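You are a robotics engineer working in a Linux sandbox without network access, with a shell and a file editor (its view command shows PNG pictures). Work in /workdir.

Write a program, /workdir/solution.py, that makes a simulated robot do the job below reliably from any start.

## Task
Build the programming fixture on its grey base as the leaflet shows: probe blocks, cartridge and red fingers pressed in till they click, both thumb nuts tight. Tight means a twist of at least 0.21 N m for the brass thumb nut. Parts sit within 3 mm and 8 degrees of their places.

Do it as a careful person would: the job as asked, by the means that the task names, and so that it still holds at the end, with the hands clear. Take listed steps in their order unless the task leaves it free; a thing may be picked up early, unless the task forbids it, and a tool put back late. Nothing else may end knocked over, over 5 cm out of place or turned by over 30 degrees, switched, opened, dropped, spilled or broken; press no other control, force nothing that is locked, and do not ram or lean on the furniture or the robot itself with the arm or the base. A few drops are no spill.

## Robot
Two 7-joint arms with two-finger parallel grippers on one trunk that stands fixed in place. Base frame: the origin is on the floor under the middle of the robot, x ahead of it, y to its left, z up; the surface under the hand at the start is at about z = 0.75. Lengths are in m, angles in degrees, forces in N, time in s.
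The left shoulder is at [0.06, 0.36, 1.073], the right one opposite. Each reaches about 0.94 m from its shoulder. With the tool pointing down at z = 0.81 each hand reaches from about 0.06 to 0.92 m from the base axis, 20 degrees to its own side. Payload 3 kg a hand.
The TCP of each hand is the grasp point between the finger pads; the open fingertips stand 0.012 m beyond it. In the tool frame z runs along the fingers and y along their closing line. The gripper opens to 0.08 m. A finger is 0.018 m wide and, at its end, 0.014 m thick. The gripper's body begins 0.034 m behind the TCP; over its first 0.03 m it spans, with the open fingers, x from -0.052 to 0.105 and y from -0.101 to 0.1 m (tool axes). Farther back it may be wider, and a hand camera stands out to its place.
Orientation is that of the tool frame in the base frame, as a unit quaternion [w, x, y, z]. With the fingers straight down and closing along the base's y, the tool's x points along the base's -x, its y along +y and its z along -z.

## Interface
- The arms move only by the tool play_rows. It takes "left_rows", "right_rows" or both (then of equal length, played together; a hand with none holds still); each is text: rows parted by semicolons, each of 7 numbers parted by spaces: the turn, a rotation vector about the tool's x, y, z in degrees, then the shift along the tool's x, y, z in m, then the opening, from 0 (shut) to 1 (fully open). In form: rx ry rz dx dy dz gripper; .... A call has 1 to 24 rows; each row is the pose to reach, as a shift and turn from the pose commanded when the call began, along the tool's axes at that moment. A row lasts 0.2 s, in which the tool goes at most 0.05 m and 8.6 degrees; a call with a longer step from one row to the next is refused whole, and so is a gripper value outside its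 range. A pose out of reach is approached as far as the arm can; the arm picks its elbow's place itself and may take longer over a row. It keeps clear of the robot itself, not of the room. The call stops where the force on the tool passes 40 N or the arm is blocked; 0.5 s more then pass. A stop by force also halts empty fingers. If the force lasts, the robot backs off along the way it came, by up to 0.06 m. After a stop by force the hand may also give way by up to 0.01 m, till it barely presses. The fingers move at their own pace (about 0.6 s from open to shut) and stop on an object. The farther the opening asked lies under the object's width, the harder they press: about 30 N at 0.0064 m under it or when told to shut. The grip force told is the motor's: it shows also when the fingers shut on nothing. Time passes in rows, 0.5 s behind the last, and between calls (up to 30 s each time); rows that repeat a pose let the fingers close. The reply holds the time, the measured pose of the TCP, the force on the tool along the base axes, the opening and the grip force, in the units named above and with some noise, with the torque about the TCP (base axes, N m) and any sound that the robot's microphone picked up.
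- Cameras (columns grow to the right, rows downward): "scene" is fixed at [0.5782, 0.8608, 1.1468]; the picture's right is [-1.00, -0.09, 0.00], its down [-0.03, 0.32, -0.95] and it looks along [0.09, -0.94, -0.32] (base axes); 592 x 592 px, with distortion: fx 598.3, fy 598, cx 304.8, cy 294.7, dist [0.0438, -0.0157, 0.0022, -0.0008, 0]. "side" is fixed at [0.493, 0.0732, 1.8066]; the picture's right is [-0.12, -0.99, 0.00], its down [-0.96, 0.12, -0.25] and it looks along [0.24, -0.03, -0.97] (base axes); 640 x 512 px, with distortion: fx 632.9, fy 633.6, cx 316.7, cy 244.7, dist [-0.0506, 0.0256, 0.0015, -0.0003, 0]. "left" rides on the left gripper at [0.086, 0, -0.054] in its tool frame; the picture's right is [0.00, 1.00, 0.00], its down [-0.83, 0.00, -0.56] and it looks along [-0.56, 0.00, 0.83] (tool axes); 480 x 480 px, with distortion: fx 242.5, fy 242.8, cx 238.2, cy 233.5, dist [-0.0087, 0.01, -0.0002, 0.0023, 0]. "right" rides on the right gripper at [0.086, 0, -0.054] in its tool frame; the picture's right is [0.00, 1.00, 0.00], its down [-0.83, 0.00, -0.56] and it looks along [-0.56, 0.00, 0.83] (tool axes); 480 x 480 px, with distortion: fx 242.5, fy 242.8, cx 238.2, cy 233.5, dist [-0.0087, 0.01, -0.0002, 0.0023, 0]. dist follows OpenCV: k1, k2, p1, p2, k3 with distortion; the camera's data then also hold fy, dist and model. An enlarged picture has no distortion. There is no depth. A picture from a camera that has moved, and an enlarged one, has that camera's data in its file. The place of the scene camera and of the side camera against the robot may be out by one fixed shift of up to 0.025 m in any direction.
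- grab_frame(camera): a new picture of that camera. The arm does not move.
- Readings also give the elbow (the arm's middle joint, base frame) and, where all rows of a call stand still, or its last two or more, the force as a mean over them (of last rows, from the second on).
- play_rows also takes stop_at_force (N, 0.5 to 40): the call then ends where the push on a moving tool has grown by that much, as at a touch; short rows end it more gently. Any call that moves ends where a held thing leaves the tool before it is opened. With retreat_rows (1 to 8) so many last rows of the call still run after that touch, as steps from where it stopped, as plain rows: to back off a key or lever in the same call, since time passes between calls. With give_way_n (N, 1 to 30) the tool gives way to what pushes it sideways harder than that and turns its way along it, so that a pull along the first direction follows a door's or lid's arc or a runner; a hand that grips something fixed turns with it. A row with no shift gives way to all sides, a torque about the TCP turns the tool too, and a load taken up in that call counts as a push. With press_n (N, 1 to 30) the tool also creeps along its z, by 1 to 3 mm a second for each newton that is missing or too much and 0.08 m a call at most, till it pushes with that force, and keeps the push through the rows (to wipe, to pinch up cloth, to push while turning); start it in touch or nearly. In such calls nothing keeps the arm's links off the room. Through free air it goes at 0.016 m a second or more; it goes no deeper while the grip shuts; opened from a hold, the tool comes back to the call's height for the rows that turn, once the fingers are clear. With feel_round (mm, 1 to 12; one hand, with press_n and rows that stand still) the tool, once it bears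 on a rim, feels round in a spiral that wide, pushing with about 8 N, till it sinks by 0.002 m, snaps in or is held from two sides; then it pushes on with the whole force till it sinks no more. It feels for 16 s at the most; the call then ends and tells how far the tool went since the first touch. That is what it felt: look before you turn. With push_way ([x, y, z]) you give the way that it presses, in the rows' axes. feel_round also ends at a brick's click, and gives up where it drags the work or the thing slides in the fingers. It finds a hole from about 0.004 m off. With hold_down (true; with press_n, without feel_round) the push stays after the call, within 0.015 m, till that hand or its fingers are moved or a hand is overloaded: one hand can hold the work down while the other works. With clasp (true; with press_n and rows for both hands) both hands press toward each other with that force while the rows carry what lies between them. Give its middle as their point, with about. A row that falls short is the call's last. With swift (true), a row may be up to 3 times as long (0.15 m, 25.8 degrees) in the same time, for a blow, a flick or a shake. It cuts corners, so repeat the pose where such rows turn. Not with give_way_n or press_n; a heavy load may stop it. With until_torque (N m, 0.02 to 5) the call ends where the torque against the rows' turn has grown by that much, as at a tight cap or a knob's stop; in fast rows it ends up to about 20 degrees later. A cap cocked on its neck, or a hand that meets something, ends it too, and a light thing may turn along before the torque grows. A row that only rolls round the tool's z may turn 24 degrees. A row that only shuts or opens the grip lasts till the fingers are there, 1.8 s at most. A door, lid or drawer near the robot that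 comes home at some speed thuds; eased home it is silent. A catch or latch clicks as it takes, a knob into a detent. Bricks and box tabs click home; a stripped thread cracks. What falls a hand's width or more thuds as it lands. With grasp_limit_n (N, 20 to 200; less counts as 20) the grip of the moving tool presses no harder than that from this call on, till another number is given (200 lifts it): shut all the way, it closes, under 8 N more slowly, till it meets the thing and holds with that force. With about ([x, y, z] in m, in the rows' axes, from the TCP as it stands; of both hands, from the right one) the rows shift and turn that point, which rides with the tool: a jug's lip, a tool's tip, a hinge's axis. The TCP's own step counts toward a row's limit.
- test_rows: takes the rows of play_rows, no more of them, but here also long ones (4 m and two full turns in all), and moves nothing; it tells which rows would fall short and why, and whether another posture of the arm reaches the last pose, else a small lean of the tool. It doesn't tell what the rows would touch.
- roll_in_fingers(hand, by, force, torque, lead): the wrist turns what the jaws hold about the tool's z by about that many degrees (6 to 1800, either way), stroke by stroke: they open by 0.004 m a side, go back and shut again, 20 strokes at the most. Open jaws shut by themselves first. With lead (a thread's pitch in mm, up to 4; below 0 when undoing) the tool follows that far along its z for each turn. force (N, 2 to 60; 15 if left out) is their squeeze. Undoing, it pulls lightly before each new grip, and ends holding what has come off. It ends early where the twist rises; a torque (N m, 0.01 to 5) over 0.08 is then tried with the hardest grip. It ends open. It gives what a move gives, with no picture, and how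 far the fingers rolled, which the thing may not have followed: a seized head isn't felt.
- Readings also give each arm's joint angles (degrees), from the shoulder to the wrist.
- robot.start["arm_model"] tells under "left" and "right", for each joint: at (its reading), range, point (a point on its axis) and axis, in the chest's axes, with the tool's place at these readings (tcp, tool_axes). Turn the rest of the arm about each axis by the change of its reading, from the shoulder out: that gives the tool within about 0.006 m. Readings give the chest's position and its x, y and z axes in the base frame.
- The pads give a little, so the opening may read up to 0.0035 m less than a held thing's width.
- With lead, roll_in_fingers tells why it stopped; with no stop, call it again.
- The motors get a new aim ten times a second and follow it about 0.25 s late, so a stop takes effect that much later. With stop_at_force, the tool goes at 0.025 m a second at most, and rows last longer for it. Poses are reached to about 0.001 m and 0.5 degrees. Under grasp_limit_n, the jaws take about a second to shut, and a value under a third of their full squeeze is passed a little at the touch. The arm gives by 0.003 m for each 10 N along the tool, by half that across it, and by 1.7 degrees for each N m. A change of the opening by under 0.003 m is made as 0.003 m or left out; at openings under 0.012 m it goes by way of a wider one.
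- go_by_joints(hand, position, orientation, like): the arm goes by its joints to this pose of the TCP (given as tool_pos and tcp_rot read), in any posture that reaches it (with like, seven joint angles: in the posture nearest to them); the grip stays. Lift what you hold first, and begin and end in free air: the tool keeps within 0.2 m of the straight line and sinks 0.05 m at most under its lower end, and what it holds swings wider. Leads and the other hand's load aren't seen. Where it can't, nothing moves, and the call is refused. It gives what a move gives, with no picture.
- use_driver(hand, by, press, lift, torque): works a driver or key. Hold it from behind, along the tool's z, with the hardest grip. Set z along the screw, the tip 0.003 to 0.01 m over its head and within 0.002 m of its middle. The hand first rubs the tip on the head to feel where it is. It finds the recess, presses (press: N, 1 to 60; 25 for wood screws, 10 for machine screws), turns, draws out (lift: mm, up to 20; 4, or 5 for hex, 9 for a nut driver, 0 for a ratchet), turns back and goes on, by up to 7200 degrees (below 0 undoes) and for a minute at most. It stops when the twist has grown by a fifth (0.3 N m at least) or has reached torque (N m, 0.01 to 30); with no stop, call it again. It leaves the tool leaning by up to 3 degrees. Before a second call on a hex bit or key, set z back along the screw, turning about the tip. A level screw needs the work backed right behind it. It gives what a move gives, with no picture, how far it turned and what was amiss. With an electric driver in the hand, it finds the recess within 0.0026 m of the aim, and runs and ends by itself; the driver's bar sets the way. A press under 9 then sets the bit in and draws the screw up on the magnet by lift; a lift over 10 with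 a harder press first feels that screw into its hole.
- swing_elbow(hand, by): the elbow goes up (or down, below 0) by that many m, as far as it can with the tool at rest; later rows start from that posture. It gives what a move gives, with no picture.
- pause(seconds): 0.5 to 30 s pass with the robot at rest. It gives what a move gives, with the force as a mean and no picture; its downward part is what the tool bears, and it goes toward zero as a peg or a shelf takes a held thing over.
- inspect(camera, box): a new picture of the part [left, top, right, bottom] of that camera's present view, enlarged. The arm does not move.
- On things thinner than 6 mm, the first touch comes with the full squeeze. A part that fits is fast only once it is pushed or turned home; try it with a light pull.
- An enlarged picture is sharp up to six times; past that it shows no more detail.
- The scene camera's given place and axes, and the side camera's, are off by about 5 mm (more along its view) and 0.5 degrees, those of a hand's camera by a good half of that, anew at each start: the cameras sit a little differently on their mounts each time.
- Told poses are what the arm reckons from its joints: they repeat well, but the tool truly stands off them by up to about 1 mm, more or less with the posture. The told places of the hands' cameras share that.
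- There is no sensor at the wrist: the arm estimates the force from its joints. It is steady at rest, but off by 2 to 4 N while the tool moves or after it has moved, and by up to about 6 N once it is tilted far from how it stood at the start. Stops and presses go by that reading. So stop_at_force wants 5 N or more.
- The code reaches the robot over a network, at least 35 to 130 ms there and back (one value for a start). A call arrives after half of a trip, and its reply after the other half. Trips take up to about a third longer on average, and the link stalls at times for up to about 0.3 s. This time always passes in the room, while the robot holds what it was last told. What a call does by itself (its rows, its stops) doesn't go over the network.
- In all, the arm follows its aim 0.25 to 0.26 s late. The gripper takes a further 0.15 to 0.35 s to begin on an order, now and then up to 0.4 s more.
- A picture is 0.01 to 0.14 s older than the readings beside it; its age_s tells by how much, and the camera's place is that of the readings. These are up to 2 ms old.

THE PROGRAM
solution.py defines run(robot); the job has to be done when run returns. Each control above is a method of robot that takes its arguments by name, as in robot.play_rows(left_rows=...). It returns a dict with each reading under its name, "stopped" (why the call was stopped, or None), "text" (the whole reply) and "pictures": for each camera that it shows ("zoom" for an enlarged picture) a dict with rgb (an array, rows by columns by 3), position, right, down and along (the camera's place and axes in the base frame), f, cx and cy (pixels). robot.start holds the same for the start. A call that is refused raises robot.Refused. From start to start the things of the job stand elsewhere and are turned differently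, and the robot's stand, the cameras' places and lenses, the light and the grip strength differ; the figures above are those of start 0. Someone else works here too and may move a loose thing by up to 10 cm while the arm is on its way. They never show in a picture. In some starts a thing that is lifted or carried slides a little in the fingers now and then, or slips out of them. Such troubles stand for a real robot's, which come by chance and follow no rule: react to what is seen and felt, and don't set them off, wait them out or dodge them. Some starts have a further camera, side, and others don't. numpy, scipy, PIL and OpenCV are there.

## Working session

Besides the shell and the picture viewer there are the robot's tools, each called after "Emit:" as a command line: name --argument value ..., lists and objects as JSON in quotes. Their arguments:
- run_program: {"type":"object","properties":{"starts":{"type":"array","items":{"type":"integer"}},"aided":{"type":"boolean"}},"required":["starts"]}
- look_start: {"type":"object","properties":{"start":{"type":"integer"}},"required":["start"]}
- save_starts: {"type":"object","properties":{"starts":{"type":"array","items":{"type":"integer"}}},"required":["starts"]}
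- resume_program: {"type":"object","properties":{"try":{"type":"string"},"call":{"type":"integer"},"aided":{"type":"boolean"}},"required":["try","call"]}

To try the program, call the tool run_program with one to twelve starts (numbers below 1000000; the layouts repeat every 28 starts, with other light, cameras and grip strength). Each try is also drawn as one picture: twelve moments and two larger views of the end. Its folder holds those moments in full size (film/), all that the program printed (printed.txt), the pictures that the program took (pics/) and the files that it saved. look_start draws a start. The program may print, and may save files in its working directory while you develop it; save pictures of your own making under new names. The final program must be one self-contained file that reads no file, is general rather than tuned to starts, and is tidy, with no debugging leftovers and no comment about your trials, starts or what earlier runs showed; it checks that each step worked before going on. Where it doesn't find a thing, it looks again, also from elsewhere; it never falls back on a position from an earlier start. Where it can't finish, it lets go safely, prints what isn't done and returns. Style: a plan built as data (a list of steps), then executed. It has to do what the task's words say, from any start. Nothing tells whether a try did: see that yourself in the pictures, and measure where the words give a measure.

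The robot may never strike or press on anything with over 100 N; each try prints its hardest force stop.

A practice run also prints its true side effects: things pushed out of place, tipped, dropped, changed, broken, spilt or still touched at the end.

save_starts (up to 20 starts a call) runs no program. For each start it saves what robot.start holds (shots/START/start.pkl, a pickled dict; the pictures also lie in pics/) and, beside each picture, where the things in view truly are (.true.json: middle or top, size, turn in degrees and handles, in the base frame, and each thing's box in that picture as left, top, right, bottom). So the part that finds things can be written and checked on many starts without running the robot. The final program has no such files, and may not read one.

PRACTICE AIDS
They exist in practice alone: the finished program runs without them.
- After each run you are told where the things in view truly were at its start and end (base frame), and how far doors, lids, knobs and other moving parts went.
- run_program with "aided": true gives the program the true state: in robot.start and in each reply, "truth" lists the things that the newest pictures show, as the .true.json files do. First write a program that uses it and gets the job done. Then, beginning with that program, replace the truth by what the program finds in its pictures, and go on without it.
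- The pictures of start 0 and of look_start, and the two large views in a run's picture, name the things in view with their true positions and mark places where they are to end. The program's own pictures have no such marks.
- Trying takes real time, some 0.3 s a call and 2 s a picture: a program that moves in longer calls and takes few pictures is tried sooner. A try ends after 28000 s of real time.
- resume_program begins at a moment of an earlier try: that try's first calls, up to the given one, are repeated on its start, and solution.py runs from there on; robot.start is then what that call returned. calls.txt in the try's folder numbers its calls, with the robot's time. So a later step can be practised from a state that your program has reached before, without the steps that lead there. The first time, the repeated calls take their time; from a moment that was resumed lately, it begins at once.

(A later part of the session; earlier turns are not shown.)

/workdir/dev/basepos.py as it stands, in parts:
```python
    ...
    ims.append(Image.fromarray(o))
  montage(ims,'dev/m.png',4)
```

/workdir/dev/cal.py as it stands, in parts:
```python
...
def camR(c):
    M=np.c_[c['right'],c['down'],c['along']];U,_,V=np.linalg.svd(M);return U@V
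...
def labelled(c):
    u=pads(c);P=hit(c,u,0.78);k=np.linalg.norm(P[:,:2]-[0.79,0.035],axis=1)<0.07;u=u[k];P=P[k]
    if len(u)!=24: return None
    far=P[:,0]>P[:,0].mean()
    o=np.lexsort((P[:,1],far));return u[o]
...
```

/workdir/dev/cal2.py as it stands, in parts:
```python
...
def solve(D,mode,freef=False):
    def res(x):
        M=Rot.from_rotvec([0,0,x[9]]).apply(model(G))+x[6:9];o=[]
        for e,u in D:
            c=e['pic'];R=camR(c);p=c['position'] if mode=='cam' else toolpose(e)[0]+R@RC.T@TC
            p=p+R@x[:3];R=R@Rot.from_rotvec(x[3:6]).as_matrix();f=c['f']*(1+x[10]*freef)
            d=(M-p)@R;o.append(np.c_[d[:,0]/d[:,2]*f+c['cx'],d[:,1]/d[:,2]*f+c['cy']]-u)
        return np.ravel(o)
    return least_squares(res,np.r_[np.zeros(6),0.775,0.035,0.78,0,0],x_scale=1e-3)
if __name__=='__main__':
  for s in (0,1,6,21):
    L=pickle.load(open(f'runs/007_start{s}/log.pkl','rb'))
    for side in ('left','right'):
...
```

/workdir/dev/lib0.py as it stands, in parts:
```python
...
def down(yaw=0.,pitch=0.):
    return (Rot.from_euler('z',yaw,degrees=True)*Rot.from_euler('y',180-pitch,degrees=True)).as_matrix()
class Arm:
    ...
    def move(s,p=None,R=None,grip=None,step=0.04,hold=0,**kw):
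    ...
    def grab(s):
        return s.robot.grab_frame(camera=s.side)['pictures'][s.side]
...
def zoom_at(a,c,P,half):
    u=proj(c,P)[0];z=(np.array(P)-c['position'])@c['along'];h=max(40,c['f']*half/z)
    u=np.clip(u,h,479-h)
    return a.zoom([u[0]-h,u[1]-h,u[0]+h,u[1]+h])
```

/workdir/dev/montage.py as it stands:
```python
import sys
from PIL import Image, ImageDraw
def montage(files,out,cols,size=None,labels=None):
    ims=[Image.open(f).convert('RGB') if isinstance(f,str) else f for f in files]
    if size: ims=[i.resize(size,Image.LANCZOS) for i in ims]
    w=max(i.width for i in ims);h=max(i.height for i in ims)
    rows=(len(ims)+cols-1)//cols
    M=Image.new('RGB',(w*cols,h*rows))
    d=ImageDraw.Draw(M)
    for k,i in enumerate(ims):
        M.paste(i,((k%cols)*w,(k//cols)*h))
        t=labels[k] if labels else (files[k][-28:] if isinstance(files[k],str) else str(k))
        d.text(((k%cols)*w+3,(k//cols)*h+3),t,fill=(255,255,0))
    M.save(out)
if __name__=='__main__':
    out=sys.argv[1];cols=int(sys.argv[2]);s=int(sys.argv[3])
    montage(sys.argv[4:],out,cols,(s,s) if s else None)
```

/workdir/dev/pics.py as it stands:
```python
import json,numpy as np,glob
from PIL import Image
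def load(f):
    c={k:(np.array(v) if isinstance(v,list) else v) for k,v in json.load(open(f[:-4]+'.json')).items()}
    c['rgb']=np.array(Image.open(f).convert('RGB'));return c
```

Emit:
run_program --starts '[2]' --aided true

```text
start 2: the program ran to its end; ended at 68 s after 92 calls; force stops 0; side effects: none; picture: runs/008_start2/film.png
truly, at the start (base frame, m): cream nest plate middle [0.627, 0.378, 0.769], turned -97.0 degrees; orange pressure bar middle [0.731, 0.365, 0.77], turned -97.0 degrees; short white sleeve middle [0.83, 0.432, 0.761], turned -97.0 degrees; long black sleeve middle [0.824, 0.38, 0.766], turned -97.0 degrees; short white sleeve middle [0.818, 0.329, 0.761], turned -97.0 degrees; long black sleeve middle [0.811, 0.277, 0.766], turned -97.0 degrees; steel locating pin middle [0.803, -0.187, 0.782], turned -73.0 degrees; steel locating pin middle [0.815, -0.225, 0.782], turned -73.0 degrees; steel locating pin middle [0.826, -0.264, 0.782], turned -73.0 degrees; steel locating pin middle [0.838, -0.302, 0.782], turned -73.0 degrees; brown probe block middle [0.657, -0.114, 0.762], turned -48.0 degrees; red pressure finger middle [0.849, -0.34, 0.773], turned -73.0 degrees; brass thumb nut middle [0.578, -0.13, 0.757], turned -56.0 degrees; brown probe block middle [0.719, -0.214, 0.762], turned -100.0 degrees; red pressure finger middle [0.86, -0.379, 0.773], turned -73.0 degrees; brass thumb nut middle [0.569, -0.186, 0.757], turned -117.0 degrees
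truly, at the end (base frame, m): cream nest plate middle [0.627, 0.378, 0.769], turned -97.0 degrees; orange pressure bar middle [0.731, 0.365, 0.77], turned -97.0 degrees; short white sleeve middle [0.83, 0.432, 0.761], turned -97.0 degrees; long black sleeve middle [0.824, 0.38, 0.766], turned -97.0 degrees; short white sleeve middle [0.818, 0.329, 0.761], turned -97.0 degrees; long black sleeve middle [0.811, 0.277, 0.766], turned -97.0 degrees; steel locating pin middle [0.803, -0.187, 0.782], turned -73.0 degrees; steel locating pin middle [0.815, -0.225, 0.782], turned -73.0 degrees; steel locating pin middle [0.826, -0.264, 0.782], turned -73.0 degrees; steel locating pin middle [0.838, -0.302, 0.782], turned -73.0 degrees; brown probe block middle [0.657, -0.114, 0.762], turned -48.0 degrees; red pressure finger middle [0.849, -0.34, 0.773], turned -73.0 degrees; brass thumb nut middle [0.578, -0.13, 0.757], turned -56.0 degrees; brown probe block middle [0.719, -0.214, 0.762], turned -100.0 degrees; red pressure finger middle [0.86, -0.379, 0.773], turned -73.0 degrees; brass thumb nut middle [0.569, -0.186, 0.757], turned -117.0 degrees
12.2
go [-0.5  0.6 -1. ] [-0.15  0.05 -0.22] [-0.4 -0.3  0.9] 13.2
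go [-0.3  0.4  0.3] [-0.14  0.02 -0.24] [ 0.1 -0.5  0.3] 14.4
still [-0.3  0.4  0.3] [-0.14  0.02 -0.24] [ 0.2 -0.1  0.4] 15.3
still [-0.3  0.4  0.3] [-0.14  0.02 -0.24] [ 0.4 -0.4  0.4] 16.2
still [-0.3  0.4  0.3] [-0.14  0.02 -0.24] [ 0.3 -0.2  0.5] 17.1
pause [-0.3  0.4  0.3] [-0.14  0.02 -0.24] [ 0.4 -0.3  0.7] 19.8
down [-0.1 -0.8  0.6] [-0.13  0.03 -0.24] [0.3 0.7 0.3] 21.1
down [ 0.3 -0.5  0. ] [-0.13  0.03 -0.26] [-1.9 -0.2  1.2] 22.4
down [ 0.1 -0.1  0.3] [-0.15  0.02 -0.23] [-2.5 -0.3  1.1] 23.7
down [-0.1 -0.5  0.4] [-0.15  0.04 -0.23] [-0.7  0.   0.9] 25.0
down [ 0.2 -0.5  0.7] [-0.14  0.03 -0.25] [0.4 0.6 1.1] 26.3
down [ 0.3 -0.3  0. ] [-0.14  0.01 -0.23] [-0.9  0.1 -1.1] 27.6
tiny [ 0.1 -0.5  0. ] [-0.14  0.02 -0.24] [-0.6 -0.1 -1.1] 28.5
tiny [0.7 0.3 0.3] [-0.16  0.03 -0.25] [-0.7  0.7  0.8] 29.4
tiny [0.5 0.  0.1] [-0.16  0.02 -0.25] [-0.6  0.7  0.7] 30.3
tiny [ 0.3 -0.2  0.1] [-0.16  0.02 -0.25] [-0.7  0.8  0.9] 31.2
tiny [ 0.1 -0.4  0.1] [-0.16  0.02 -0.25] [-0.7  0.8  0.8] 32.1
tiny [ 0.6  0.  -0.2] [-0.15  0.05 -0.23] [-2.   0.6  1.4] 33.0
go [ 0.   0.4 -2.9] [ 0.21  0.21 -0.07] [-0.7 -0.2  0.3] 40.8
go [0.1 0.  0. ] [ 0.19  0.18 -0.04] [-0.4  0.5 -0.6] 41.9
go [0.  0.1 0. ] [-0.29  0.04 -0.05] [-0.2  0.2 -0.3] 43.0
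go [0.1 0.1 0.2] [ 0.19  0.17 -0.04] [-0.1 -0.3  0. ] 44.1
go [-0.4  0.  -0.5] [-0.   -0.22  0.28] [0.4 0.  0. ] 45.1
go [-0.3 -0.1  0. ] [ 0.01 -0.21  0.29] [ 0.5 -0.2  0.2] 46.2
still [-0.3 -0.1  0. ] [ 0.   -0.21  0.29] [ 0.5 -0.3  0.2] 47.1
still [-0.3 -0.1  0. ] [ 0.   -0.21  0.29] [ 0.6 -0.3  0.2] 48.0
still [-0.3 -0.1  0. ] [ 0.   -0.21  0.29] [ 0.5 -0.2  0.2] 48.9
pause [-0.3 -0.1  0. ] [ 0.   -0.21  0.29] [ 0.5 -0.2  0.1] 51.6
down [0.5 0.  0.2] [-0.11  0.07 -0.08] [0.7 0.2 0.5] 52.9
down [ 0.3 -0.1  0.5] [-0.12  0.07 -0.1 ] [1.3 0.2 0.5] 54.2
down [0.3 0.  0.7] [-0.14  0.06 -0.07] [1.1 0.3 0.2] 55.5
down [ 0.4 -0.2  0.2] [-0.13  0.07 -0.07] [0.9 0.4 0.8] 56.8
down [ 0.5 -0.2  0.8] [-0.13  0.06 -0.07] [0.9 0.5 0.2] 58.1
down [ 0.5 -0.4  0.3] [-0.12  0.06 -0.06] [-0.4  1.   0.6] 59.6
tiny [ 0.3 -0.6  0.4] [-0.13  0.05 -0.06] [-0.3  1.1  0.5] 60.5
tiny [ 0.5 -0.1  0.4] [-0.14  0.06 -0.06] [0.1 1.3 0.1] 61.3
tiny [ 0.1 -0.6  0.5] [-0.13  0.05 -0.06] [ 0.5  1.3 -0.2] 62.3
tiny [0.7 0.6 0.7] [-0.14  0.06 -0.07] [ 0.7  0.8 -0.1] 63.1
tiny [0.5 0.3 0.7] [-0.13  0.06 -0.08] [ 0.7  0.8 -0.1] 64.0
tiny [0.3 0.1 0.7] [-0.13  0.06 -0.08] [ 0.7  0.8 -0.1] 64.9
```

```bash
cd /workdir; head -16 runs/008_start2/printed.txt
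```

```text
go [ 0.8 -0.1 -0.8] [-0.15 -0.01 -0.21] [-0.5 -1.   1.1] 8.9
go [-0.2 -0.1 -0.1] [-0.15  0.02  0.27] [-0.1  0.6 -1.4] 10.0
go [-0.3 -0.2 -0.1] [ 0.36  0.17 -0.23] [ 1.7  0.1 -0.2] 11.1
go [0.6 0.1 0.7] [-0.15  0.01  0.25] [-1.   0.9 -0.3] 12.2
go [-0.5  0.6 -1. ] [-0.15  0.05 -0.22] [-0.4 -0.3  0.9] 13.2
go [-0.3  0.4  0.3] [-0.14  0.02 -0.24] [ 0.1 -0.5  0.3] 14.4
still [-0.3  0.4  0.3] [-0.14  0.02 -0.24] [ 0.2 -0.1  0.4] 15.3
still [-0.3  0.4  0.3] [-0.14  0.02 -0.24] [ 0.4 -0.4  0.4] 16.2
still [-0.3  0.4  0.3] [-0.14  0.02 -0.24] [ 0.3 -0.2  0.5] 17.1
pause [-0.3  0.4  0.3] [-0.14  0.02 -0.24] [ 0.4 -0.3  0.7] 19.8
down [-0.1 -0.8  0.6] [-0.13  0.03 -0.24] [0.3 0.7 0.3] 21.1
down [ 0.3 -0.5  0. ] [-0.13  0.03 -0.26] [-1.9 -0.2  1.2] 22.4
down [ 0.1 -0.1  0.3] [-0.15  0.02 -0.23] [-2.5 -0.3  1.1] 23.7
down [-0.1 -0.5  0.4] [-0.15  0.04 -0.23] [-0.7  0.   0.9] 25.0
down [ 0.2 -0.5  0.7] [-0.14  0.03 -0.25] [0.4 0.6 1.1] 26.3
down [ 0.3 -0.3  0. ] [-0.14  0.01 -0.23] [-0.9  0.1 -1.1] 27.6
```

```bash
cd /workdir; mkdir -p src; cat > src/a_geometry.py <<'E'
"""Builds the programming fixture shown on the leaflet, with two arms and their hand cameras.

The gold contacts on the base locate it and calibrate both cameras. Each part is then found by
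its colour, measured by fitting its outline, taken with a grip that is within reach and clear
of its neighbours, measured again in the fingers, put home and checked. Lengths are in m,
angles in degrees, and poses are 4 x 4 matrices in the robot's base frame.
"""
import itertools
from dataclasses import dataclass, field

import cv2
import numpy as np
from scipy import ndimage
from scipy.optimize import least_squares
from scipy.spatial import ConvexHull
from scipy.spatial.transform import Rotation

MM = 0.001
UP = np.array([0.0, 0.0, 1.0])


class Trouble(Exception):
    """A step did not go as it should."""


# ---------------------------------------------------------------- geometry

def pose(position=(0, 0, 0), axes=None):
    result = np.eye(4)
    result[:3, 3] = position
    if axes is not None:
        result[:3, :3] = axes
    return result


def turn(x=0.0, y=0.0, z=0.0):
    return Rotation.from_rotvec([x, y, z], degrees=True).as_matrix()


def rotvec(axes):
    return Rotation.from_matrix(axes).as_rotvec(degrees=True)


def inverse(frame):
    return pose(-frame[:3, :3].T @ frame[:3, 3], frame[:3, :3].T)


def apply(frame, points):
    return np.asarray(points) @ frame[:3, :3].T + frame[:3, 3]


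def raised(frame, height):
    return pose(height * UP) @ frame


def yaw_of(frame):
    return np.degrees(np.arctan2(-frame[0, 1], frame[1, 1]))


def tilt_of(frame):
    return np.degrees(np.arccos(np.clip(frame[2, 2], -1, 1)))


def wrap(angle, period=360.0):
    return (angle + period / 2) % period - period / 2


def norm(vectors):
    return np.linalg.norm(vectors, axis=-1)


def tool_axes(yaw, lean=0.0):
    """Fingers down and the camera facing along yaw; a lean swings the fingertips that way too."""
    return turn(z=yaw) @ turn(y=180 - lean)


def subdivide(starts, ends, counts):
    """Points spread evenly over line segments, and the segment that each lies on."""
    index = np.repeat(np.arange(len(counts)), counts)
    share = (np.arange(len(index)) - (np.cumsum(counts) - counts)[index] + 0.5) / counts[index]
    return starts[index] + share[:, None] * (ends - starts)[index], index


class Solid:
    """A convex body, given by its corners in mm."""

    def __init__(self, corners):
        self.corners = np.array(corners, float) * MM
        self.planes = np.unique(ConvexHull(self.corners).equations.round(6), axis=0)

    def distance(self, points):
        return (points @ self.planes[:, :3].T + self.planes[:, 3]).max(axis=-1)

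    def hides(self, eye, points, grow):
        """Which points the body, grown by a margin, covers for an eye."""
        height = self.planes[:, :3] @ eye + self.planes[:, 3] - grow
        rate = (points - eye) @ self.planes[:, :3].T + 1e-12
        crossing = -height / rate
        enters = np.where(rate < 0, crossing, 0).max(axis=1).clip(min=0)
        leaves = np.where(rate > 0, crossing, 1).min(axis=1).clip(max=1)
        return enters < leaves

    def surface(self, spacing):
        """A cloud of points on the body's surface."""
        low, high = self.corners.min(axis=0), self.corners.max(axis=0)
        ticks = [np.linspace(a, b, int((b - a) / spacing) + 2) for a, b in zip(low, high)]
        grid = np.stack(np.meshgrid(*ticks), axis=-1).reshape(-1, 3)
        heights = grid @ self.planes[:, :3].T + self.planes[:, 3]
        depth = heights.max(axis=1)
        points = grid - depth[:, None] * self.planes[heights.argmax(axis=1), :3]
        return points[(abs(depth) < spacing / 2) & (self.distance(points) < 0.3 * MM)]


def ring(radius, z, x=0.0, y=0.0):
    angles = np.linspace(0, 2 * np.pi, 36, endpoint=False)
    return np.c_[x + radius * np.cos(angles), y + radius * np.sin(angles), np.full(36, z)]


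def oblong(length, width, z, x=0.0, y=0.0):
    return np.array([(x + a * length / 2, y + b * width / 2, z)
                     for a, b in ((-1, -1), (1, -1), (1, 1), (-1, 1))])


def box(xs, ys, zs, bevel=0.0):
    corners = np.array(list(itertools.product(xs, ys, zs)), float)
    inward = np.sign(corners.mean(axis=0) - corners) * bevel
    return Solid(np.vstack([corners + inward * (1 - axis) for axis in np.eye(3)]))


def lathe(*profile, x=0.0, y=0.0):
    return Solid(np.vstack([ring(radius, z, x, y) for radius, z in profile]))


class Shape:
    """Convex solids, and the closed outlines (in mm) that show on their upper faces."""

    def __init__(self, solids, outlines=()):
        self.solids = solids
        self.outlines = [np.array(outline, float) * MM for outline in outlines]
        self.corners = np.vstack([solid.corners for solid in solids])
        low, high = self.corners.min(axis=0), self.corners.max(axis=0)
        self.middle, self.size = (low + high) / 2, high - low
        self.cloud = np.vstack([solid.surface(np.clip(np.ptp(solid.corners[:, 0]) / 8, 3 * MM, 7 * MM))
                                for solid in solids])


E
cat > src/c_view.py <<'E'
# ---------------------------------------------------------------- pictures

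class View:
    """A hand camera's picture, with the camera's pose and the bodies that may hide things in it."""

    def __init__(self, picture, camera, blockers=()):
        self.rgb = np.asarray(picture["rgb"], np.float32)
        self.camera, self.blockers = camera, list(blockers)
        self.focal = np.array([picture["f"], picture.get("fy", picture["f"])])
        self.centre = np.array([picture["cx"], picture["cy"]])
        self.distortion = np.array(picture.get("dist", np.zeros(5)), float)
        self.size = np.array(self.rgb.shape[1::-1])
        self.tones = cv2.GaussianBlur(np.sqrt(self.rgb + 12) * 16, (0, 0), 1.0)

    def project(self, points):
        local = apply(inverse(self.camera), points)
        x, y = np.moveaxis(local[..., :2] / local[..., 2:].clip(min=0.005), -1, 0).clip(-3, 3)
        k1, k2, p1, p2, k3 = self.distortion
        r2 = x * x + y * y
        gain = 1 + r2 * (k1 + r2 * (k2 + r2 * k3))
        return self.centre + self.focal * np.stack([x * gain + 2 * p1 * x * y + p2 * (r2 + 2 * x * x),
                                                    y * gain + 2 * p2 * x * y + p1 * (r2 + 2 * y * y)], -1)

    def rays(self, pixels):
        flat = cv2.undistortPoints(((np.reshape(pixels, (-1, 1, 2)) - self.centre) / self.focal),
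                                   np.eye(3), self.distortion)[:, 0]
        return np.c_[flat, np.ones(len(flat))] @ self.camera[:3, :3].T

    def on_plane(self, pixels, point, normal=UP):
        rays, eye = self.rays(pixels), self.camera[:3, 3]
        return eye + rays * ((point - eye) @ normal / (rays @ normal))[:, None]

    def scale(self, point):
        """Pixels for each metre at a point."""
        return self.focal[0] / max(apply(inverse(self.camera), point)[2], 0.02)

    def shows(self, points):
        pixels = self.project(points)
        shown = ((pixels > 4) & (pixels < self.size - 5)).all(axis=1)
        for frame, solids, grow in self.blockers:
            back = inverse(frame)
            eye, local = apply(back, self.camera[:3, 3]), apply(back, points)
            for solid in solids:
                shown &= ~solid.hides(eye, local, grow)
        return shown

    def edges(self, shape, frame):
        """Points (in the shape's frame) on its visible edges, and their normals in the picture."""
        eye = apply(inverse(frame), self.camera[:3, 3])
        loops = [(outline, None) for outline in shape.outlines
                 if eye[2] - outline[0, 2] > 0.1 * norm(eye - outline[0])]
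        for solid in shape.solids:
            pixels = self.project(apply(frame, solid.corners)).astype(np.float32)
            loops.append((solid.corners[cv2.convexHull(pixels, returnPoints=False)[:, 0]], solid))
        found = []
        for loop, owner in loops:
            pixels = self.project(apply(frame, loop))
            steps = np.roll(pixels, -1, axis=0) - pixels
            counts = np.diff(np.round(np.cumsum(np.r_[0, norm(steps)]) / 4)).astype(int)
            points, index = subdivide(loop, np.roll(loop, -1, axis=0), counts)
            normals = steps[index, ::-1] * [1, -1] / norm(steps[index])[:, None]
            seen = np.ones(len(points), bool)
            for solid in shape.solids:
                if solid is not owner:
                    seen &= ~solid.hides(eye, points, -0.05 * MM)
            found.append(np.c_[points, normals][seen])
        found = np.vstack(found)
        found = found[self.shows(apply(frame, found[:, :3]))]
        return found[:, :3], found[:, 3:]

    def nearest_edges(self, pixels, normals, reach):
        """How far along each normal the picture has an edge; NaN where it has none."""
        offsets = np.arange(-reach - 2, reach + 3)
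        line = pixels[:, None] + offsets[None, :, None] * normals[:, None]
        sideways = (normals[:, ::-1] * [1, -1])[:, None]
        profile = sum(sample(self.tones, line + shift * sideways) for shift in (-1.5, 0, 1.5)) / 3
        slope = norm(profile[:, 2:] - profile[:, :-2]) / 2
        before, here, after = slope[:, :-2], slope[:, 1:-1], slope[:, 2:]
        peaks = (here >= before) & (here > after) & (here > 1.6)
        merit = peaks * np.sqrt(here.clip(max=25)) * np.exp(-(offsets[2:-2] / reach) ** 2)
        best = np.arange(len(pixels)), merit.argmax(axis=1)
        bend = (2 * here - before - after)[best].clip(min=1e-6)
        return np.where(peaks.any(axis=1), best[1] - reach + (after - before)[best] / (2 * bend), np.nan)

    def grain(self, blur):
        """The direction of the edges at half size, as the cosine and sine of twice their angle."""
        small = cv2.pyrDown(self.tones)
        gx, gy = cv2.Sobel(small, -1, 1, 0) / 8, cv2.Sobel(small, -1, 0, 1) / 8
        xx, yy, xy = (gx * gx).sum(-1), (gy * gy).sum(-1), (gx * gy).sum(-1)
        return cv2.GaussianBlur(np.dstack([xx - yy, 2 * xy]) / (xx + yy + 25)[..., None], (0, 0), blur)


def sample(image, pixels):
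    pixels = np.asarray(pixels, np.float32)
    return cv2.remap(image, pixels[..., 0], pixels[..., 1], cv2.INTER_LINEAR, borderMode=cv2.BORDER_REPLICATE)


def match(view, shape, guesses, radius, normal=UP):
    """The guess that matches the picture best once it is slid, within a radius, over a plane."""
    reach = int(np.clip(radius * view.scale(apply(guesses[0], shape.middle)) / 2, 2, 110))
    grain = np.pad(view.grain(0.8), ((reach, reach), (reach, reach), (0, 0)))
    best, best_score = guesses[0], -1.0
    for guess in guesses:
        points, normals = view.edges(shape, guess)
        if len(points) < 12:
            continue
        every = len(points) // 150 + 1
        cells = np.round(view.project(apply(guess, points[::every])) / 2).astype(int)
        scores = np.zeros((2 * reach + 1, 2 * reach + 1), np.float32)
        for (u, v), (a, b) in zip(cells, normals[::every].astype(np.float32)):
            window = grain[v:v + 2 * reach + 1, u:u + 2 * reach + 1]
            scores += window[..., 0] * (a * a - b * b) + window[..., 1] * (2 * a * b)
        if scores.max() / len(cells) > best_score:
            best_score = scores.max() / len(cells)
            shift = 2 * (np.array(np.unravel_index(scores.argmax(), scores.shape))[::-1] - reach)
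            anchor = apply(guess, points.mean(axis=0))
            best = pose(view.on_plane(view.project(anchor) + shift, anchor, normal)[0] - anchor) @ guess
    return best


def fit(views, shape, guess, freedom, prior=None, pivot=None, reaches=(9, 6, 4, 3, 3)):
    """Fits a shape's edges to pictures. Returns its pose and the share of its edges that agree.

    The freedom tells how far (three turns in degrees, three shifts in mm) the pose may be from
    the prior one, about and along the axes of the pivot.
    """
    prior = guess if prior is None else prior
    pivot = pose(apply(prior, shape.middle)) if pivot is None else pivot
    rest = inverse(pivot) @ prior

    def posed(change):
        return pivot @ pose(change[3:] * MM, turn(*change[:3])) @ rest

    start = inverse(pivot) @ guess @ inverse(rest)
    change, share = np.r_[rotvec(start[:3, :3]), start[:3, 3] / MM], 0.0
    stiffness = np.diag(1 / np.square(freedom))
    for reach in reaches:
        frames = [posed(change + 0.01 * axis) for axis in np.eye(7, 6, -1)]
        slopes, gaps = [np.zeros((0, 6))], [np.zeros(0)]
        for view in views:
            points, normals = view.edges(shape, frames[0])
            if len(points):
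                pixels = view.project(np.array([apply(frame, points) for frame in frames]))
                slopes.append(((pixels[1:] - pixels[0]) * normals).sum(axis=2).T / 0.01)
                gaps.append(view.nearest_edges(pixels[0], normals, reach))
        slopes, gaps = np.vstack(slopes), np.concatenate(gaps)
        seen = np.isfinite(gaps)
        if seen.sum() < 12:
            return posed(change), 0.0
        slopes, gaps, step = slopes[seen], gaps[seen], np.zeros(6)
        for _ in range(6):
            weighted = slopes.T / (1 + ((gaps - slopes @ step) / (reach / 4)) ** 2) ** 2 / 4
            step = np.linalg.solve(weighted @ slopes + stiffness, weighted @ gaps - stiffness @ change)
        change, share = change + step, (abs(gaps - slopes @ step) < 1.5).sum() / len(seen)
    return posed(change), share


E
cat > dev/measure.py <<'E'
import sys,pickle,glob; sys.path.insert(0,'dev')
exec(open('src/a_geometry.py').read()+open('src/c_view.py').read())
import cal2,cal
from pics import load
from montage import montage
from PIL import Image
from scipy.spatial import cKDTree
def draw(v,shape,T,col=(255,0,255),im=None):
    im=v.rgb.astype(np.uint8).copy() if im is None else im
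    p,n=v.edges(shape,T)
    for u in v.project(apply(T,p)): im[int(round(u[1])),int(round(u[0]))]=col
    return im
def fitdims(views,make,dims,T,free,reaches=(14,9,6,4,3,3)):
    x=np.r_[np.zeros(4),dims].astype(float);free=np.array(free,bool)
    P=lambda x:pose(x[:3]*MM)@T@pose(axes=turn(z=x[3]))
    for reach in reaches:
        sh=make(*x[4:]);E=[]
        for v in views:
            p,n=v.edges(sh,P(x));u=v.project(apply(P(x),p));g=v.nearest_edges(u,n,reach) if len(u) else np.zeros(0);k=np.isfinite(g);E.append((u[k]+g[k,None]*n[k],n[k]))
        def res(y):
            z=x.copy();z[free]=y;sh=make(*z[4:]);o=[]
            for v,(e,en) in zip(views,E):
                if not len(e): continue
                p,n=v.edges(sh,P(z));u=v.project(apply(P(z),p));_,i=cKDTree(np.c_[u,n*8]).query(np.c_[e,en*8]);o.append(((e-u[i])*n[i]).sum(1))
            return np.concatenate(o)
        y=x[free]
        for it in range(2):
            r=res(y);J=np.array([(res(y+0.05*a)-res(y-0.05*a))/0.1 for a in np.eye(len(y))]).T;d=np.zeros(len(y))
            ok=abs(J).max(1)<25
            for _ in range(6):
                w=ok/(1+((r+J@d)/(reach/4))**2)**2;d=-np.linalg.solve((J.T*w)@J+np.eye(len(y))*1,(J.T*w)@r)
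            y=y+d
        x[free]=y
    return x[4:],P(x),(abs(res(y))<1).mean()
def mount(s,side,mode):
    L=pickle.load(open(f'runs/007_start{s}/log.pkl','rb'))
    V=[e for e in L if e['tag'] in('roll','move') and e['side']==side]
    D=[(e,cal.labelled(e['pic'])) for e in V];D=[d for d in D if d[1] is not None]
    x=cal2.solve(D,mode).x
    return pose(x[:3],Rotation.from_rotvec(x[3:6]).as_matrix()),x[6:9]-[0.77,0.04,0.7802],L
def mk(c,M,b): return View(c,pose(c['position']-b,cal.camR(c))@M)
if __name__=='__main__':
    Solid.surface=lambda s,k:np.zeros((1,3))
    MR,bR,L=mount(0,'right','cam');ML,bL,_=mount(0,'left','cam')
    R=lambda *n:[mk(load(f'runs/005_start0/pics/{i:03d}_zoom.png'),MR,bR) for i in n]
    Lf=lambda *n:[mk(load(f'runs/005_start0/pics/{i:03d}_zoom.png'),ML,bL) for i in n]
    ims=[]
    def go(name,views,make,dims,p,yaw,free,show=1):
        d,T,q=fitdims(views,make,dims,pose(p,turn(z=yaw)),list(free)+[1]*(len(dims)+4-len(free)))
        print(name,d.round(2),(T[:3,3]*1e3).round(2),round(yaw_of(T),2),round(q,2),flush=True)
        for v in views[:show]: ims.append(Image.fromarray(draw(v,make(*d),T)))
    blk=lambda l,w,h:Shape([box((-l/2,l/2),(-w/2,w/2),(0,h),0.6)])
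    go('block',R(34),blk,[36,22,16],[0.708,-0.126,0.75],-48,[1,1,0,1,0,0,1])
    go('block',R(37),blk,[36,22,16],[0.62,-0.127,0.75],-121,[1,1,0,1,0,0,1],0)
    nut=lambda r,z0,h,b:Shape([lathe((r,z0),(r,h))],[ring(b,h),ring(r,h)])
    go('nut',R(35),nut,[14,3,15,4.5],[0.675,-0.188,0.75],0,[1,1,0,0,1,1,0,1])
    go('nut',R(36),nut,[14,3,15,4.5],[0.617,-0.253,0.75],0,[1,1,0,0,1,1,0,1],0)
    sl=lambda r,h,b:Shape([lathe((r,0),(r,h))],[ring(b,h),ring(r,h)])
    go('white',Lf(56),sl,[9,14,4.5],[0.846,0.39,0.754],0,[1,1,0,0])
    go('black',Lf(57),sl,[9,24,4.5],[0.85,0.338,0.754],0,[1,1,0,0])
    pl=lambda l,w,hp,hr,wx,wl,ww,a,b,py,pr:Shape([box((-l/2,l/2),(-w/2,w/2),(0,6))],[oblong(l,w,6)]+[f for s in(-1,1) for f in (ring(hr,6,s*hp),oblong(wl,ww,6,s*wx),ring(pr,6,s*a,s*py),ring(pr,6,-s*b,s*py))])
    go('plate',Lf(49,50,51),pl,[192,56,80,4.5,32,38,24,42,22,20,3],[0.658,0.295,0.766],-85,[1,1,0,1],2)
    br=lambda l,w,hp,hr,a,ar:Shape([box((-l/2,l/2),(-w/2,w/2),(0,8))],[oblong(l,w,8)]+[f for s in(-1,1) for f in (ring(hr,8,s*hp),ring(ar,8,s*a))])
    go('bar',Lf(59,60,52,53),br,[192,30,80,4.5,32,4],[0.763,0.304,0.766],-85,[1,1,1,1])
    pin=lambda r,h,rt:Shape([lathe((r,8),(r,h),(rt,20))],[ring(rt,20)])
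    go('pin',R(42),pin,[4.5,17,2.7],[0.824,-0.252,0.772],0,[1,1,0,0])
    red=lambda r,z0,b:Shape([lathe((r-b,z0),(r,z0+b),(r,37-b),(r-b,37))])
    go('red',R(44),red,[8,25,0.8],[0.811,-0.331,0.755],0,[1,1,0,0])
    post=lambda r,h,c,rt:Shape([lathe((r,0),(r,h-c),(rt,h))],[ring(rt,h)])
    PV=[mk(e['pic'],*((MR,bR) if e['side']=='right' else (ML,bL))) for e in L if e['tag']=='post']
    go('post',PV[0::2],post,[4,70,1.5,2.6],[0.77,-0.04,0.78],0,[1,1,0,0],1)
    go('post',PV[1::2],post,[4,70,1.5,2.6],[0.77,0.12,0.78],0,[1,1,0,0],2)
    montage(ims,'dev/m.png',4)
E
time python3 dev/measure.py
```

```text
block [36.   22.   16.36] [ 707.4  -126.81  750.  ] -48.44 0.74
block [36.   22.   15.18] [ 620.17 -127.7   750.  ] -120.55 0.88
nut [13.76  3.29 15.    3.98] [ 675.34 -188.42  750.  ] -0.0 0.73
nut [13.42  4.09 15.    4.32] [ 617.57 -253.01  750.  ] -0.0 0.83
white [ 9.05 13.93  4.46] [845.23 389.7  754.  ] -0.0 0.99
black [ 8.91 23.88  4.47] [849.36 337.99 754.  ] -0.0 0.98
plate [191.47  55.83  81.77   4.79  31.95  38.19  24.29  40.85  22.9   19.92   2.76] [657.83 295.34 766.  ] -85.04 0.89
bar [191.67  30.14  82.09   4.68  32.06   4.28] [762.75 304.27 765.68] -85.0 0.97
pin [ 4.53 16.28  3.05] [ 824.39 -252.39  772.  ] -0.0 0.93
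red [ 7.95 24.91  0.87] [ 810.53 -330.84  755.  ] -0.0 0.99
post [ 3.95 68.24  1.33  3.01] [769.79 -41.9  780.  ] -0.0 0.73
post [ 3.98 68.43  1.43  3.  ] [769.9  121.98 780.  ] -0.0 0.59
real	0m12.964s
user	0m12.633s
sys	0m0.396s
```

View /workdir/dev/m.png

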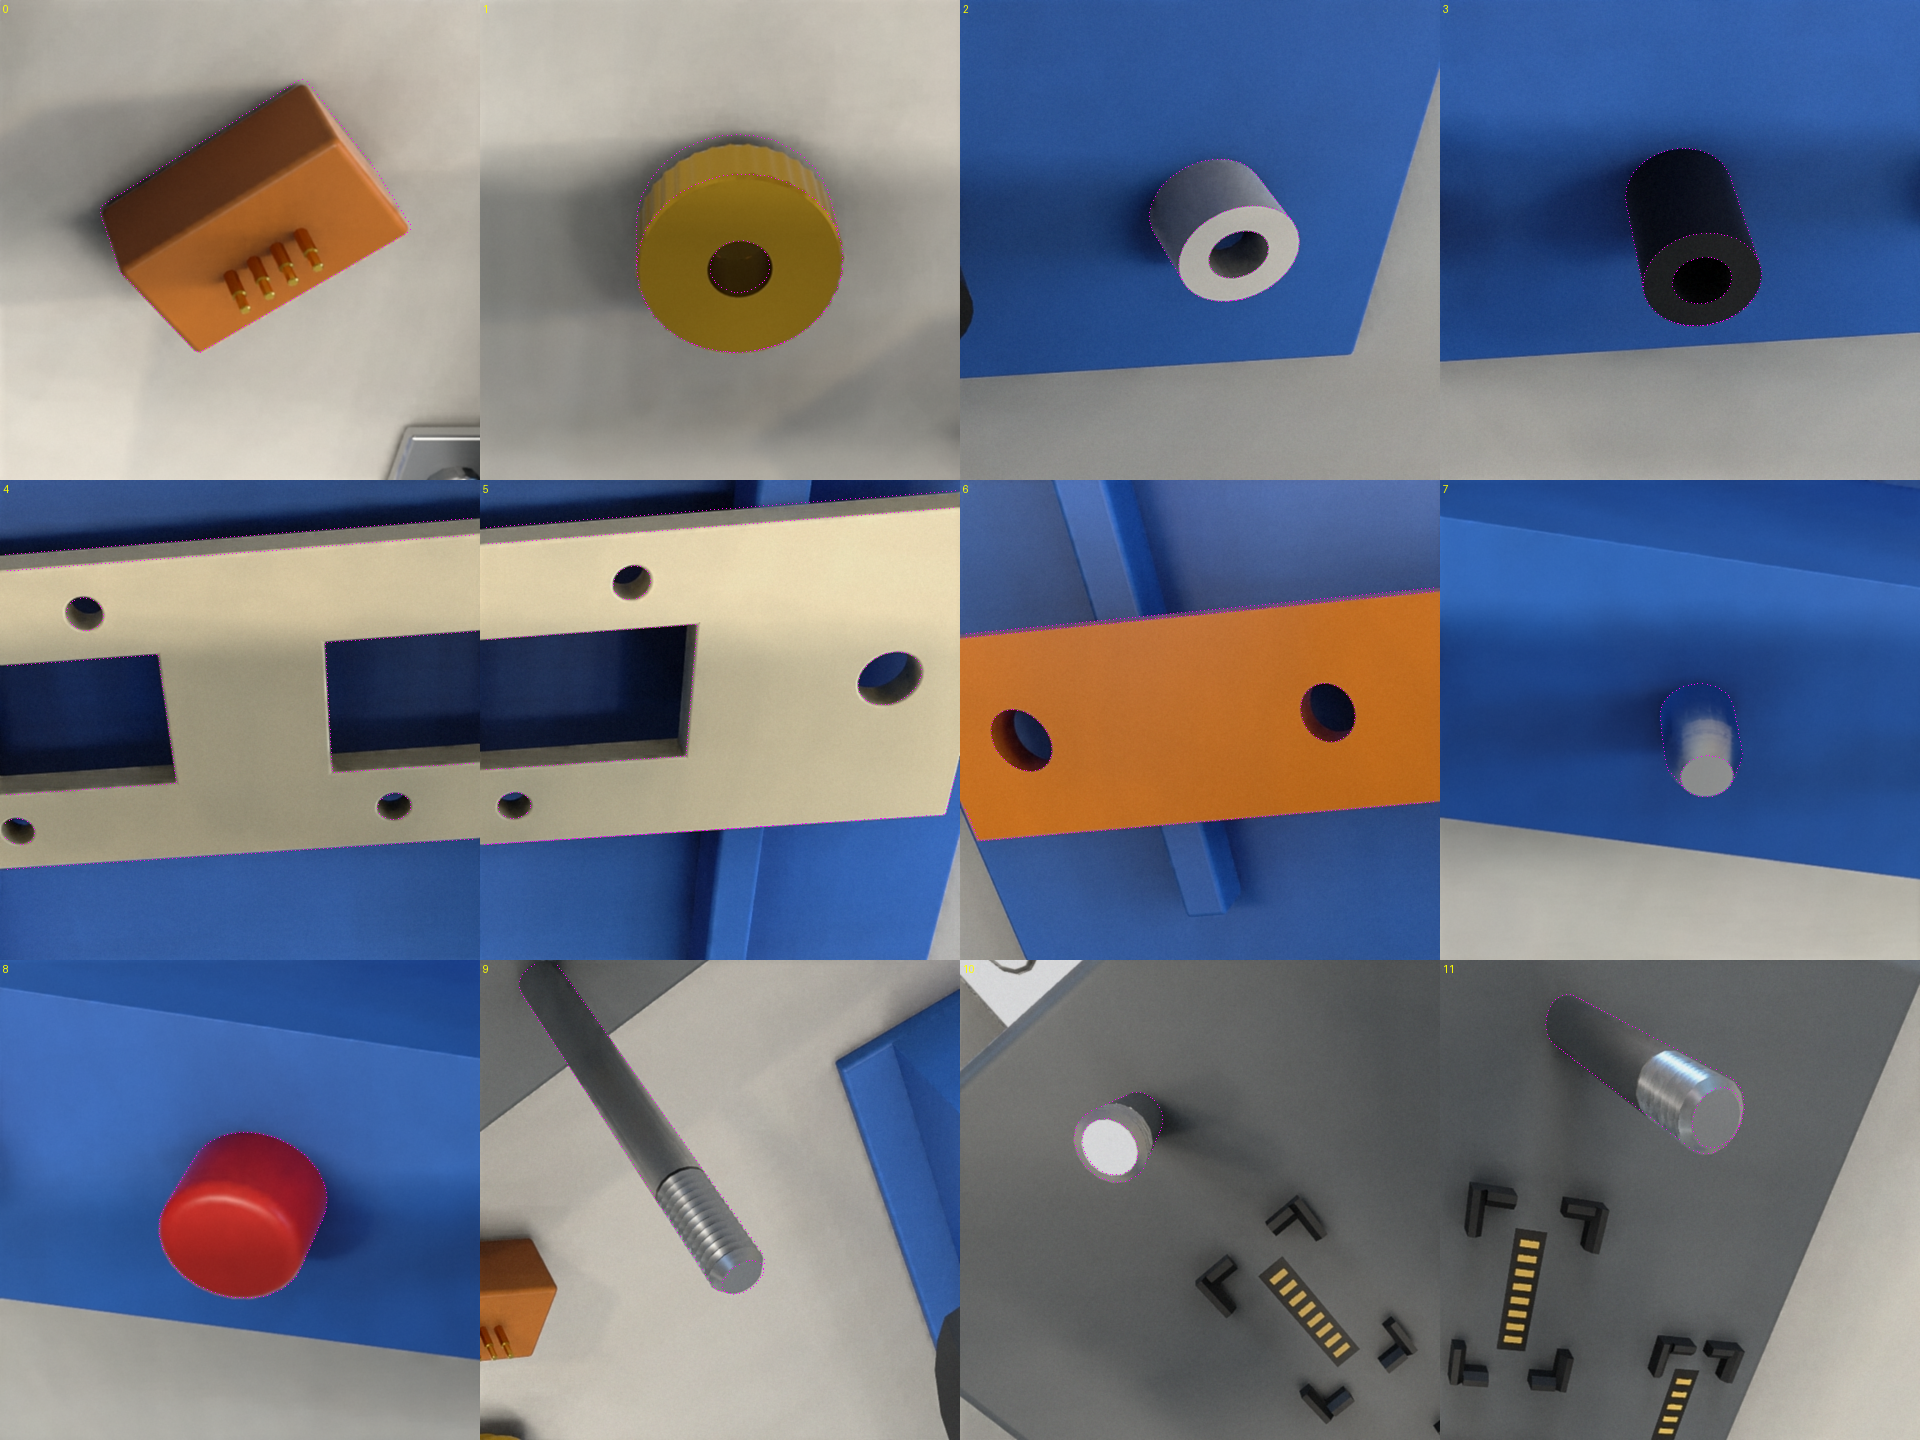

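```bash
cd /workdir
cat > dev/colours.py <<'E'
import sys,pickle,json; sys.path.insert(0,'dev')
from measure import *
S={}
for i in range(28):
    s=pickle.load(open(f'shots/{i}/start.pkl','rb'))
    for side in ('left','right'):
        c=s['pictures'][side];v=View(c,pose(c['position'],cal.camR(c)))
        g=np.stack(np.meshgrid(np.arange(0,480,8),np.arange(0,290,8)),-1).reshape(-1,2).astype(float)
        P=v.on_plane(g,np.array([0,0,.75]));k=(P[:,0]>0.55)&(P[:,0]<0.9)&(abs(P[:,1])<0.55)
        if k.sum()<300: continue
        col=v.rgb[g[k,1].astype(int),g[k,0].astype(int)];col=col[col.min(1)>=np.median(col.min(1))];W=np.median(col,0)
        S.setdefault('W',[]).append(W)
        def add(n,p):
            u=v.project(np.array(p))
            if not(5<u[0]<475 and 5<u[1]<285): return
            x=sample(v.rgb,u[None,None])/W
            h=cv2.cvtColor(x.astype(np.float32),cv2.COLOR_RGB2HSV)[0,0];h[0]=wrap(h[0]-120)+120;S.setdefault(n,[]).append(h)
        add('base',[0.73,0.04,0.78])
        for t in json.load(open(f'shots/{i}/pics/000_{side}.true.json'))['things']:
            T=pose([*t['centre'][:2],t['foot_top_z'][1]],turn(z=t['yaw']));n=t['name']
            if 'box' in t:
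                b=t['box'];T=pose(v.on_plane(np.array([(b[0]+b[2])/2,(b[1]+b[3])/2]),np.array(t['centre']))[0]-t['centre'])@T if 'plate' not in n and 'bar' not in n else T
            o={'brown probe block':[0.012,0,-0.008],'brass thumb nut':[0.009,0,0],'short white sleeve':[0.0065,0,0]}.get(n,[0,0,0])
            add(n,apply(T,o))
            if 'bar' in n: add('tray',apply(T,[0,-0.045,-0.02]))
            if 'red' in n: add('rack',apply(T,[-0.02,0,-0.012]))
for n,x in S.items(): print(n,len(x),np.percentile(x,[0,5,50,95,100],axis=0).T.round(2).tolist())
E
python3 dev/colours.py | sed 's/\([0-9]\.[0-9][0-9]\)[0-9]*/\1/g'
cat dev/lib0.py > solution.py; cat >> solution.py <<'E'
def run(robot):
    a=Arm(robot,'right');l=Arm(robot,'left');log={}
    l.move([0.45,0.5,1.02],down())
    for n,P in (('block',[0.62,-0.1275,0.76]),('nut',[0.6175,-0.253,0.757]),('cart',[0.615,-0.325,0.765])):
        for yaw,lean,h in ((0,10,0.05),(70,0,0.06),(150,0,0.06),(-60,20,0.06)):
            a.move([P[0],P[1],0.86],down(yaw/2+20,0));a.move(np.array(P)+[0,0,h],down(yaw,lean),hold=1);c=a.grab()
            log.setdefault(n,[]).append(zoom_at(a,c,P,0.036))
    a.move([0.72,-0.24,1.0],down(0,-10),hold=1);c=a.grab();log['wideR']=c
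    log['rack']=[zoom_at(a,c,[0.82,-0.27,0.77],0.14)]
    a.move([0.76,-0.24,0.93],down(70,0),hold=1);c=a.grab();log['rack'].append(zoom_at(a,c,[0.82,-0.27,0.77],0.14))
    a.move([0.68,0.0,1.0],down(0,-10),hold=1);c=a.grab();log['wideM']=c;log['base']=[zoom_at(a,c,[0.77,0.04,0.77],0.15)]
    a.move([0.45,-0.5,1.02],down())
    l.move([0.72,0.32,1.0],down(0,-10),hold=1);c=l.grab();log['wideL']=c;log['tray']=[zoom_at(l,c,[0.74,0.3,0.755],0.17)]
    pickle.dump(log,open('log.pkl','wb'))
E
```

```text
W 54 [[132.0, 143.25, 170.0, 212.05, 226.0], [135.0, 140.65, 171.5, 201.1, 223.0], [132.0, 139.25, 169.0, 200.45, 222.0]]
base 54 [[202.66, 207.55, 214.18, 223.23, 224.78], [0.07, 0.09, 0.11, 0.13, 0.15], [0.51, 0.53, 0.58, 0.62, 0.63]]
cream nest plate 28 [[38.4, 38.62, 41.79, 45.12, 56.23], [0.16, 0.17, 0.19, 0.21, 0.22], [1.1, 1.12, 1.26, 1.32, 1.35]]
orange pressure bar 28 [[27.77, 28.06, 29.15, 30.31, 30.59], [0.81, 0.82, 0.86, 0.89, 0.89], [1.08, 1.17, 1.27, 1.34, 1.4]]
tray 28 [[217.35, 217.58, 218.39, 219.56, 220.09], [0.67, 0.67, 0.7, 0.74, 0.74], [0.83, 0.89, 0.99, 1.06, 1.07]]
brown probe block 80 [[24.32, 24.79, 26.82, 28.08, 30.83], [0.66, 0.7, 0.76, 0.86, 0.92], [0.57, 0.73, 0.86, 0.92, 0.94]]
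steel locating pin 77 [[218.01, 218.12, 219.31, 221.81, 224.96], [0.28, 0.45, 0.57, 0.64, 0.67], [0.88, 0.9, 0.97, 1.02, 1.08]]
red pressure finger 30 [[85.43, 222.73, 233.24, 251.49, 260.88], [0.0, 0.01, 0.14, 0.44, 0.55], [0.86, 0.89, 0.97, 1.07, 1.08]]
rack 32 [[216.45, 217.08, 217.77, 220.57, 222.81], [0.59, 0.64, 0.72, 0.74, 0.76], [0.83, 0.88, 1.02, 1.07, 1.1]]
brass thumb nut 60 [[39.78, 40.31, 42.9, 44.96, 45.53], [0.23, 0.52, 0.77, 0.82, 0.84], [0.54, 0.63, 0.78, 1.2, 1.46]]
short white sleeve 40 [[-47.3, -21.15, 222.75, 274.06, 294.14], [0.01, 0.01, 0.03, 0.1, 0.11], [1.03, 1.05, 1.24, 1.36, 1.39]]
long black sleeve 40 [[63.79, 202.14, 222.29, 242.19, 280.5], [0.09, 0.21, 0.48, 0.79, 1.0], [0.0, 0.03, 0.09, 0.2, 0.26]]
```

Emit:
run_program --starts '[0]' --aided true

```text
start 0: the program ran to its end; ended at 69 s after 62 calls; force stops 0; side effects: none; picture: runs/009_start0/film.png
truly, at the start (base frame, m): cream nest plate middle [0.658, 0.295, 0.769], turned -85.0 degrees; orange pressure bar middle [0.763, 0.304, 0.77], turned -85.0 degrees; short white sleeve middle [0.846, 0.39, 0.761], turned -85.0 degrees; long black sleeve middle [0.85, 0.338, 0.766], turned -85.0 degrees; short white sleeve middle [0.855, 0.286, 0.761], turned -85.0 degrees; long black sleeve middle [0.859, 0.234, 0.766], turned -85.0 degrees; steel locating pin middle [0.838, -0.173, 0.782], turned -100.0 degrees; steel locating pin middle [0.831, -0.213, 0.782], turned -100.0 degrees; steel locating pin middle [0.824, -0.252, 0.782], turned -100.0 degrees; steel locating pin middle [0.818, -0.292, 0.782], turned -100.0 degrees; brown probe block middle [0.708, -0.126, 0.762], turned -48.0 degrees; red pressure finger middle [0.811, -0.331, 0.773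], turned -100.0 degrees; brass thumb nut middle [0.675, -0.188, 0.757], turned -70.0 degrees; brown probe block middle [0.62, -0.127, 0.762], turned -121.0 degrees; red pressure finger middle [0.804, -0.371, 0.773], turned -100.0 degrees; brass thumb nut middle [0.617, -0.253, 0.757], turned -76.0 degrees
truly, at the end (base frame, m): cream nest plate middle [0.658, 0.295, 0.769], turned -85.0 degrees; orange pressure bar middle [0.763, 0.304, 0.77], turned -85.0 degrees; short white sleeve middle [0.846, 0.39, 0.761], turned -85.0 degrees; long black sleeve middle [0.85, 0.338, 0.766], turned -85.0 degrees; short white sleeve middle [0.855, 0.286, 0.761], turned -85.0 degrees; long black sleeve middle [0.859, 0.234, 0.766], turned -85.0 degrees; steel locating pin middle [0.838, -0.173, 0.782], turned -100.0 degrees; steel locating pin middle [0.831, -0.213, 0.782], turned -100.0 degrees; steel locating pin middle [0.824, -0.252, 0.782], turned -100.0 degrees; steel locating pin middle [0.818, -0.292, 0.782], turned -100.0 degrees; brown probe block middle [0.708, -0.126, 0.762], turned -48.0 degrees; red pressure finger middle [0.811, -0.331, 0.773], turned -100.0 degrees; brass thumb nut middle [0.675, -0.188, 0.757], turned -70.0 degrees; brown probe block middle [0.62, -0.127, 0.762], turned -121.0 degrees; red pressure finger middle [0.804, -0.371, 0.773], turned -100.0 degrees; brass thumb nut middle [0.617, -0.253, 0.757], turned -76.0 degrees
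```

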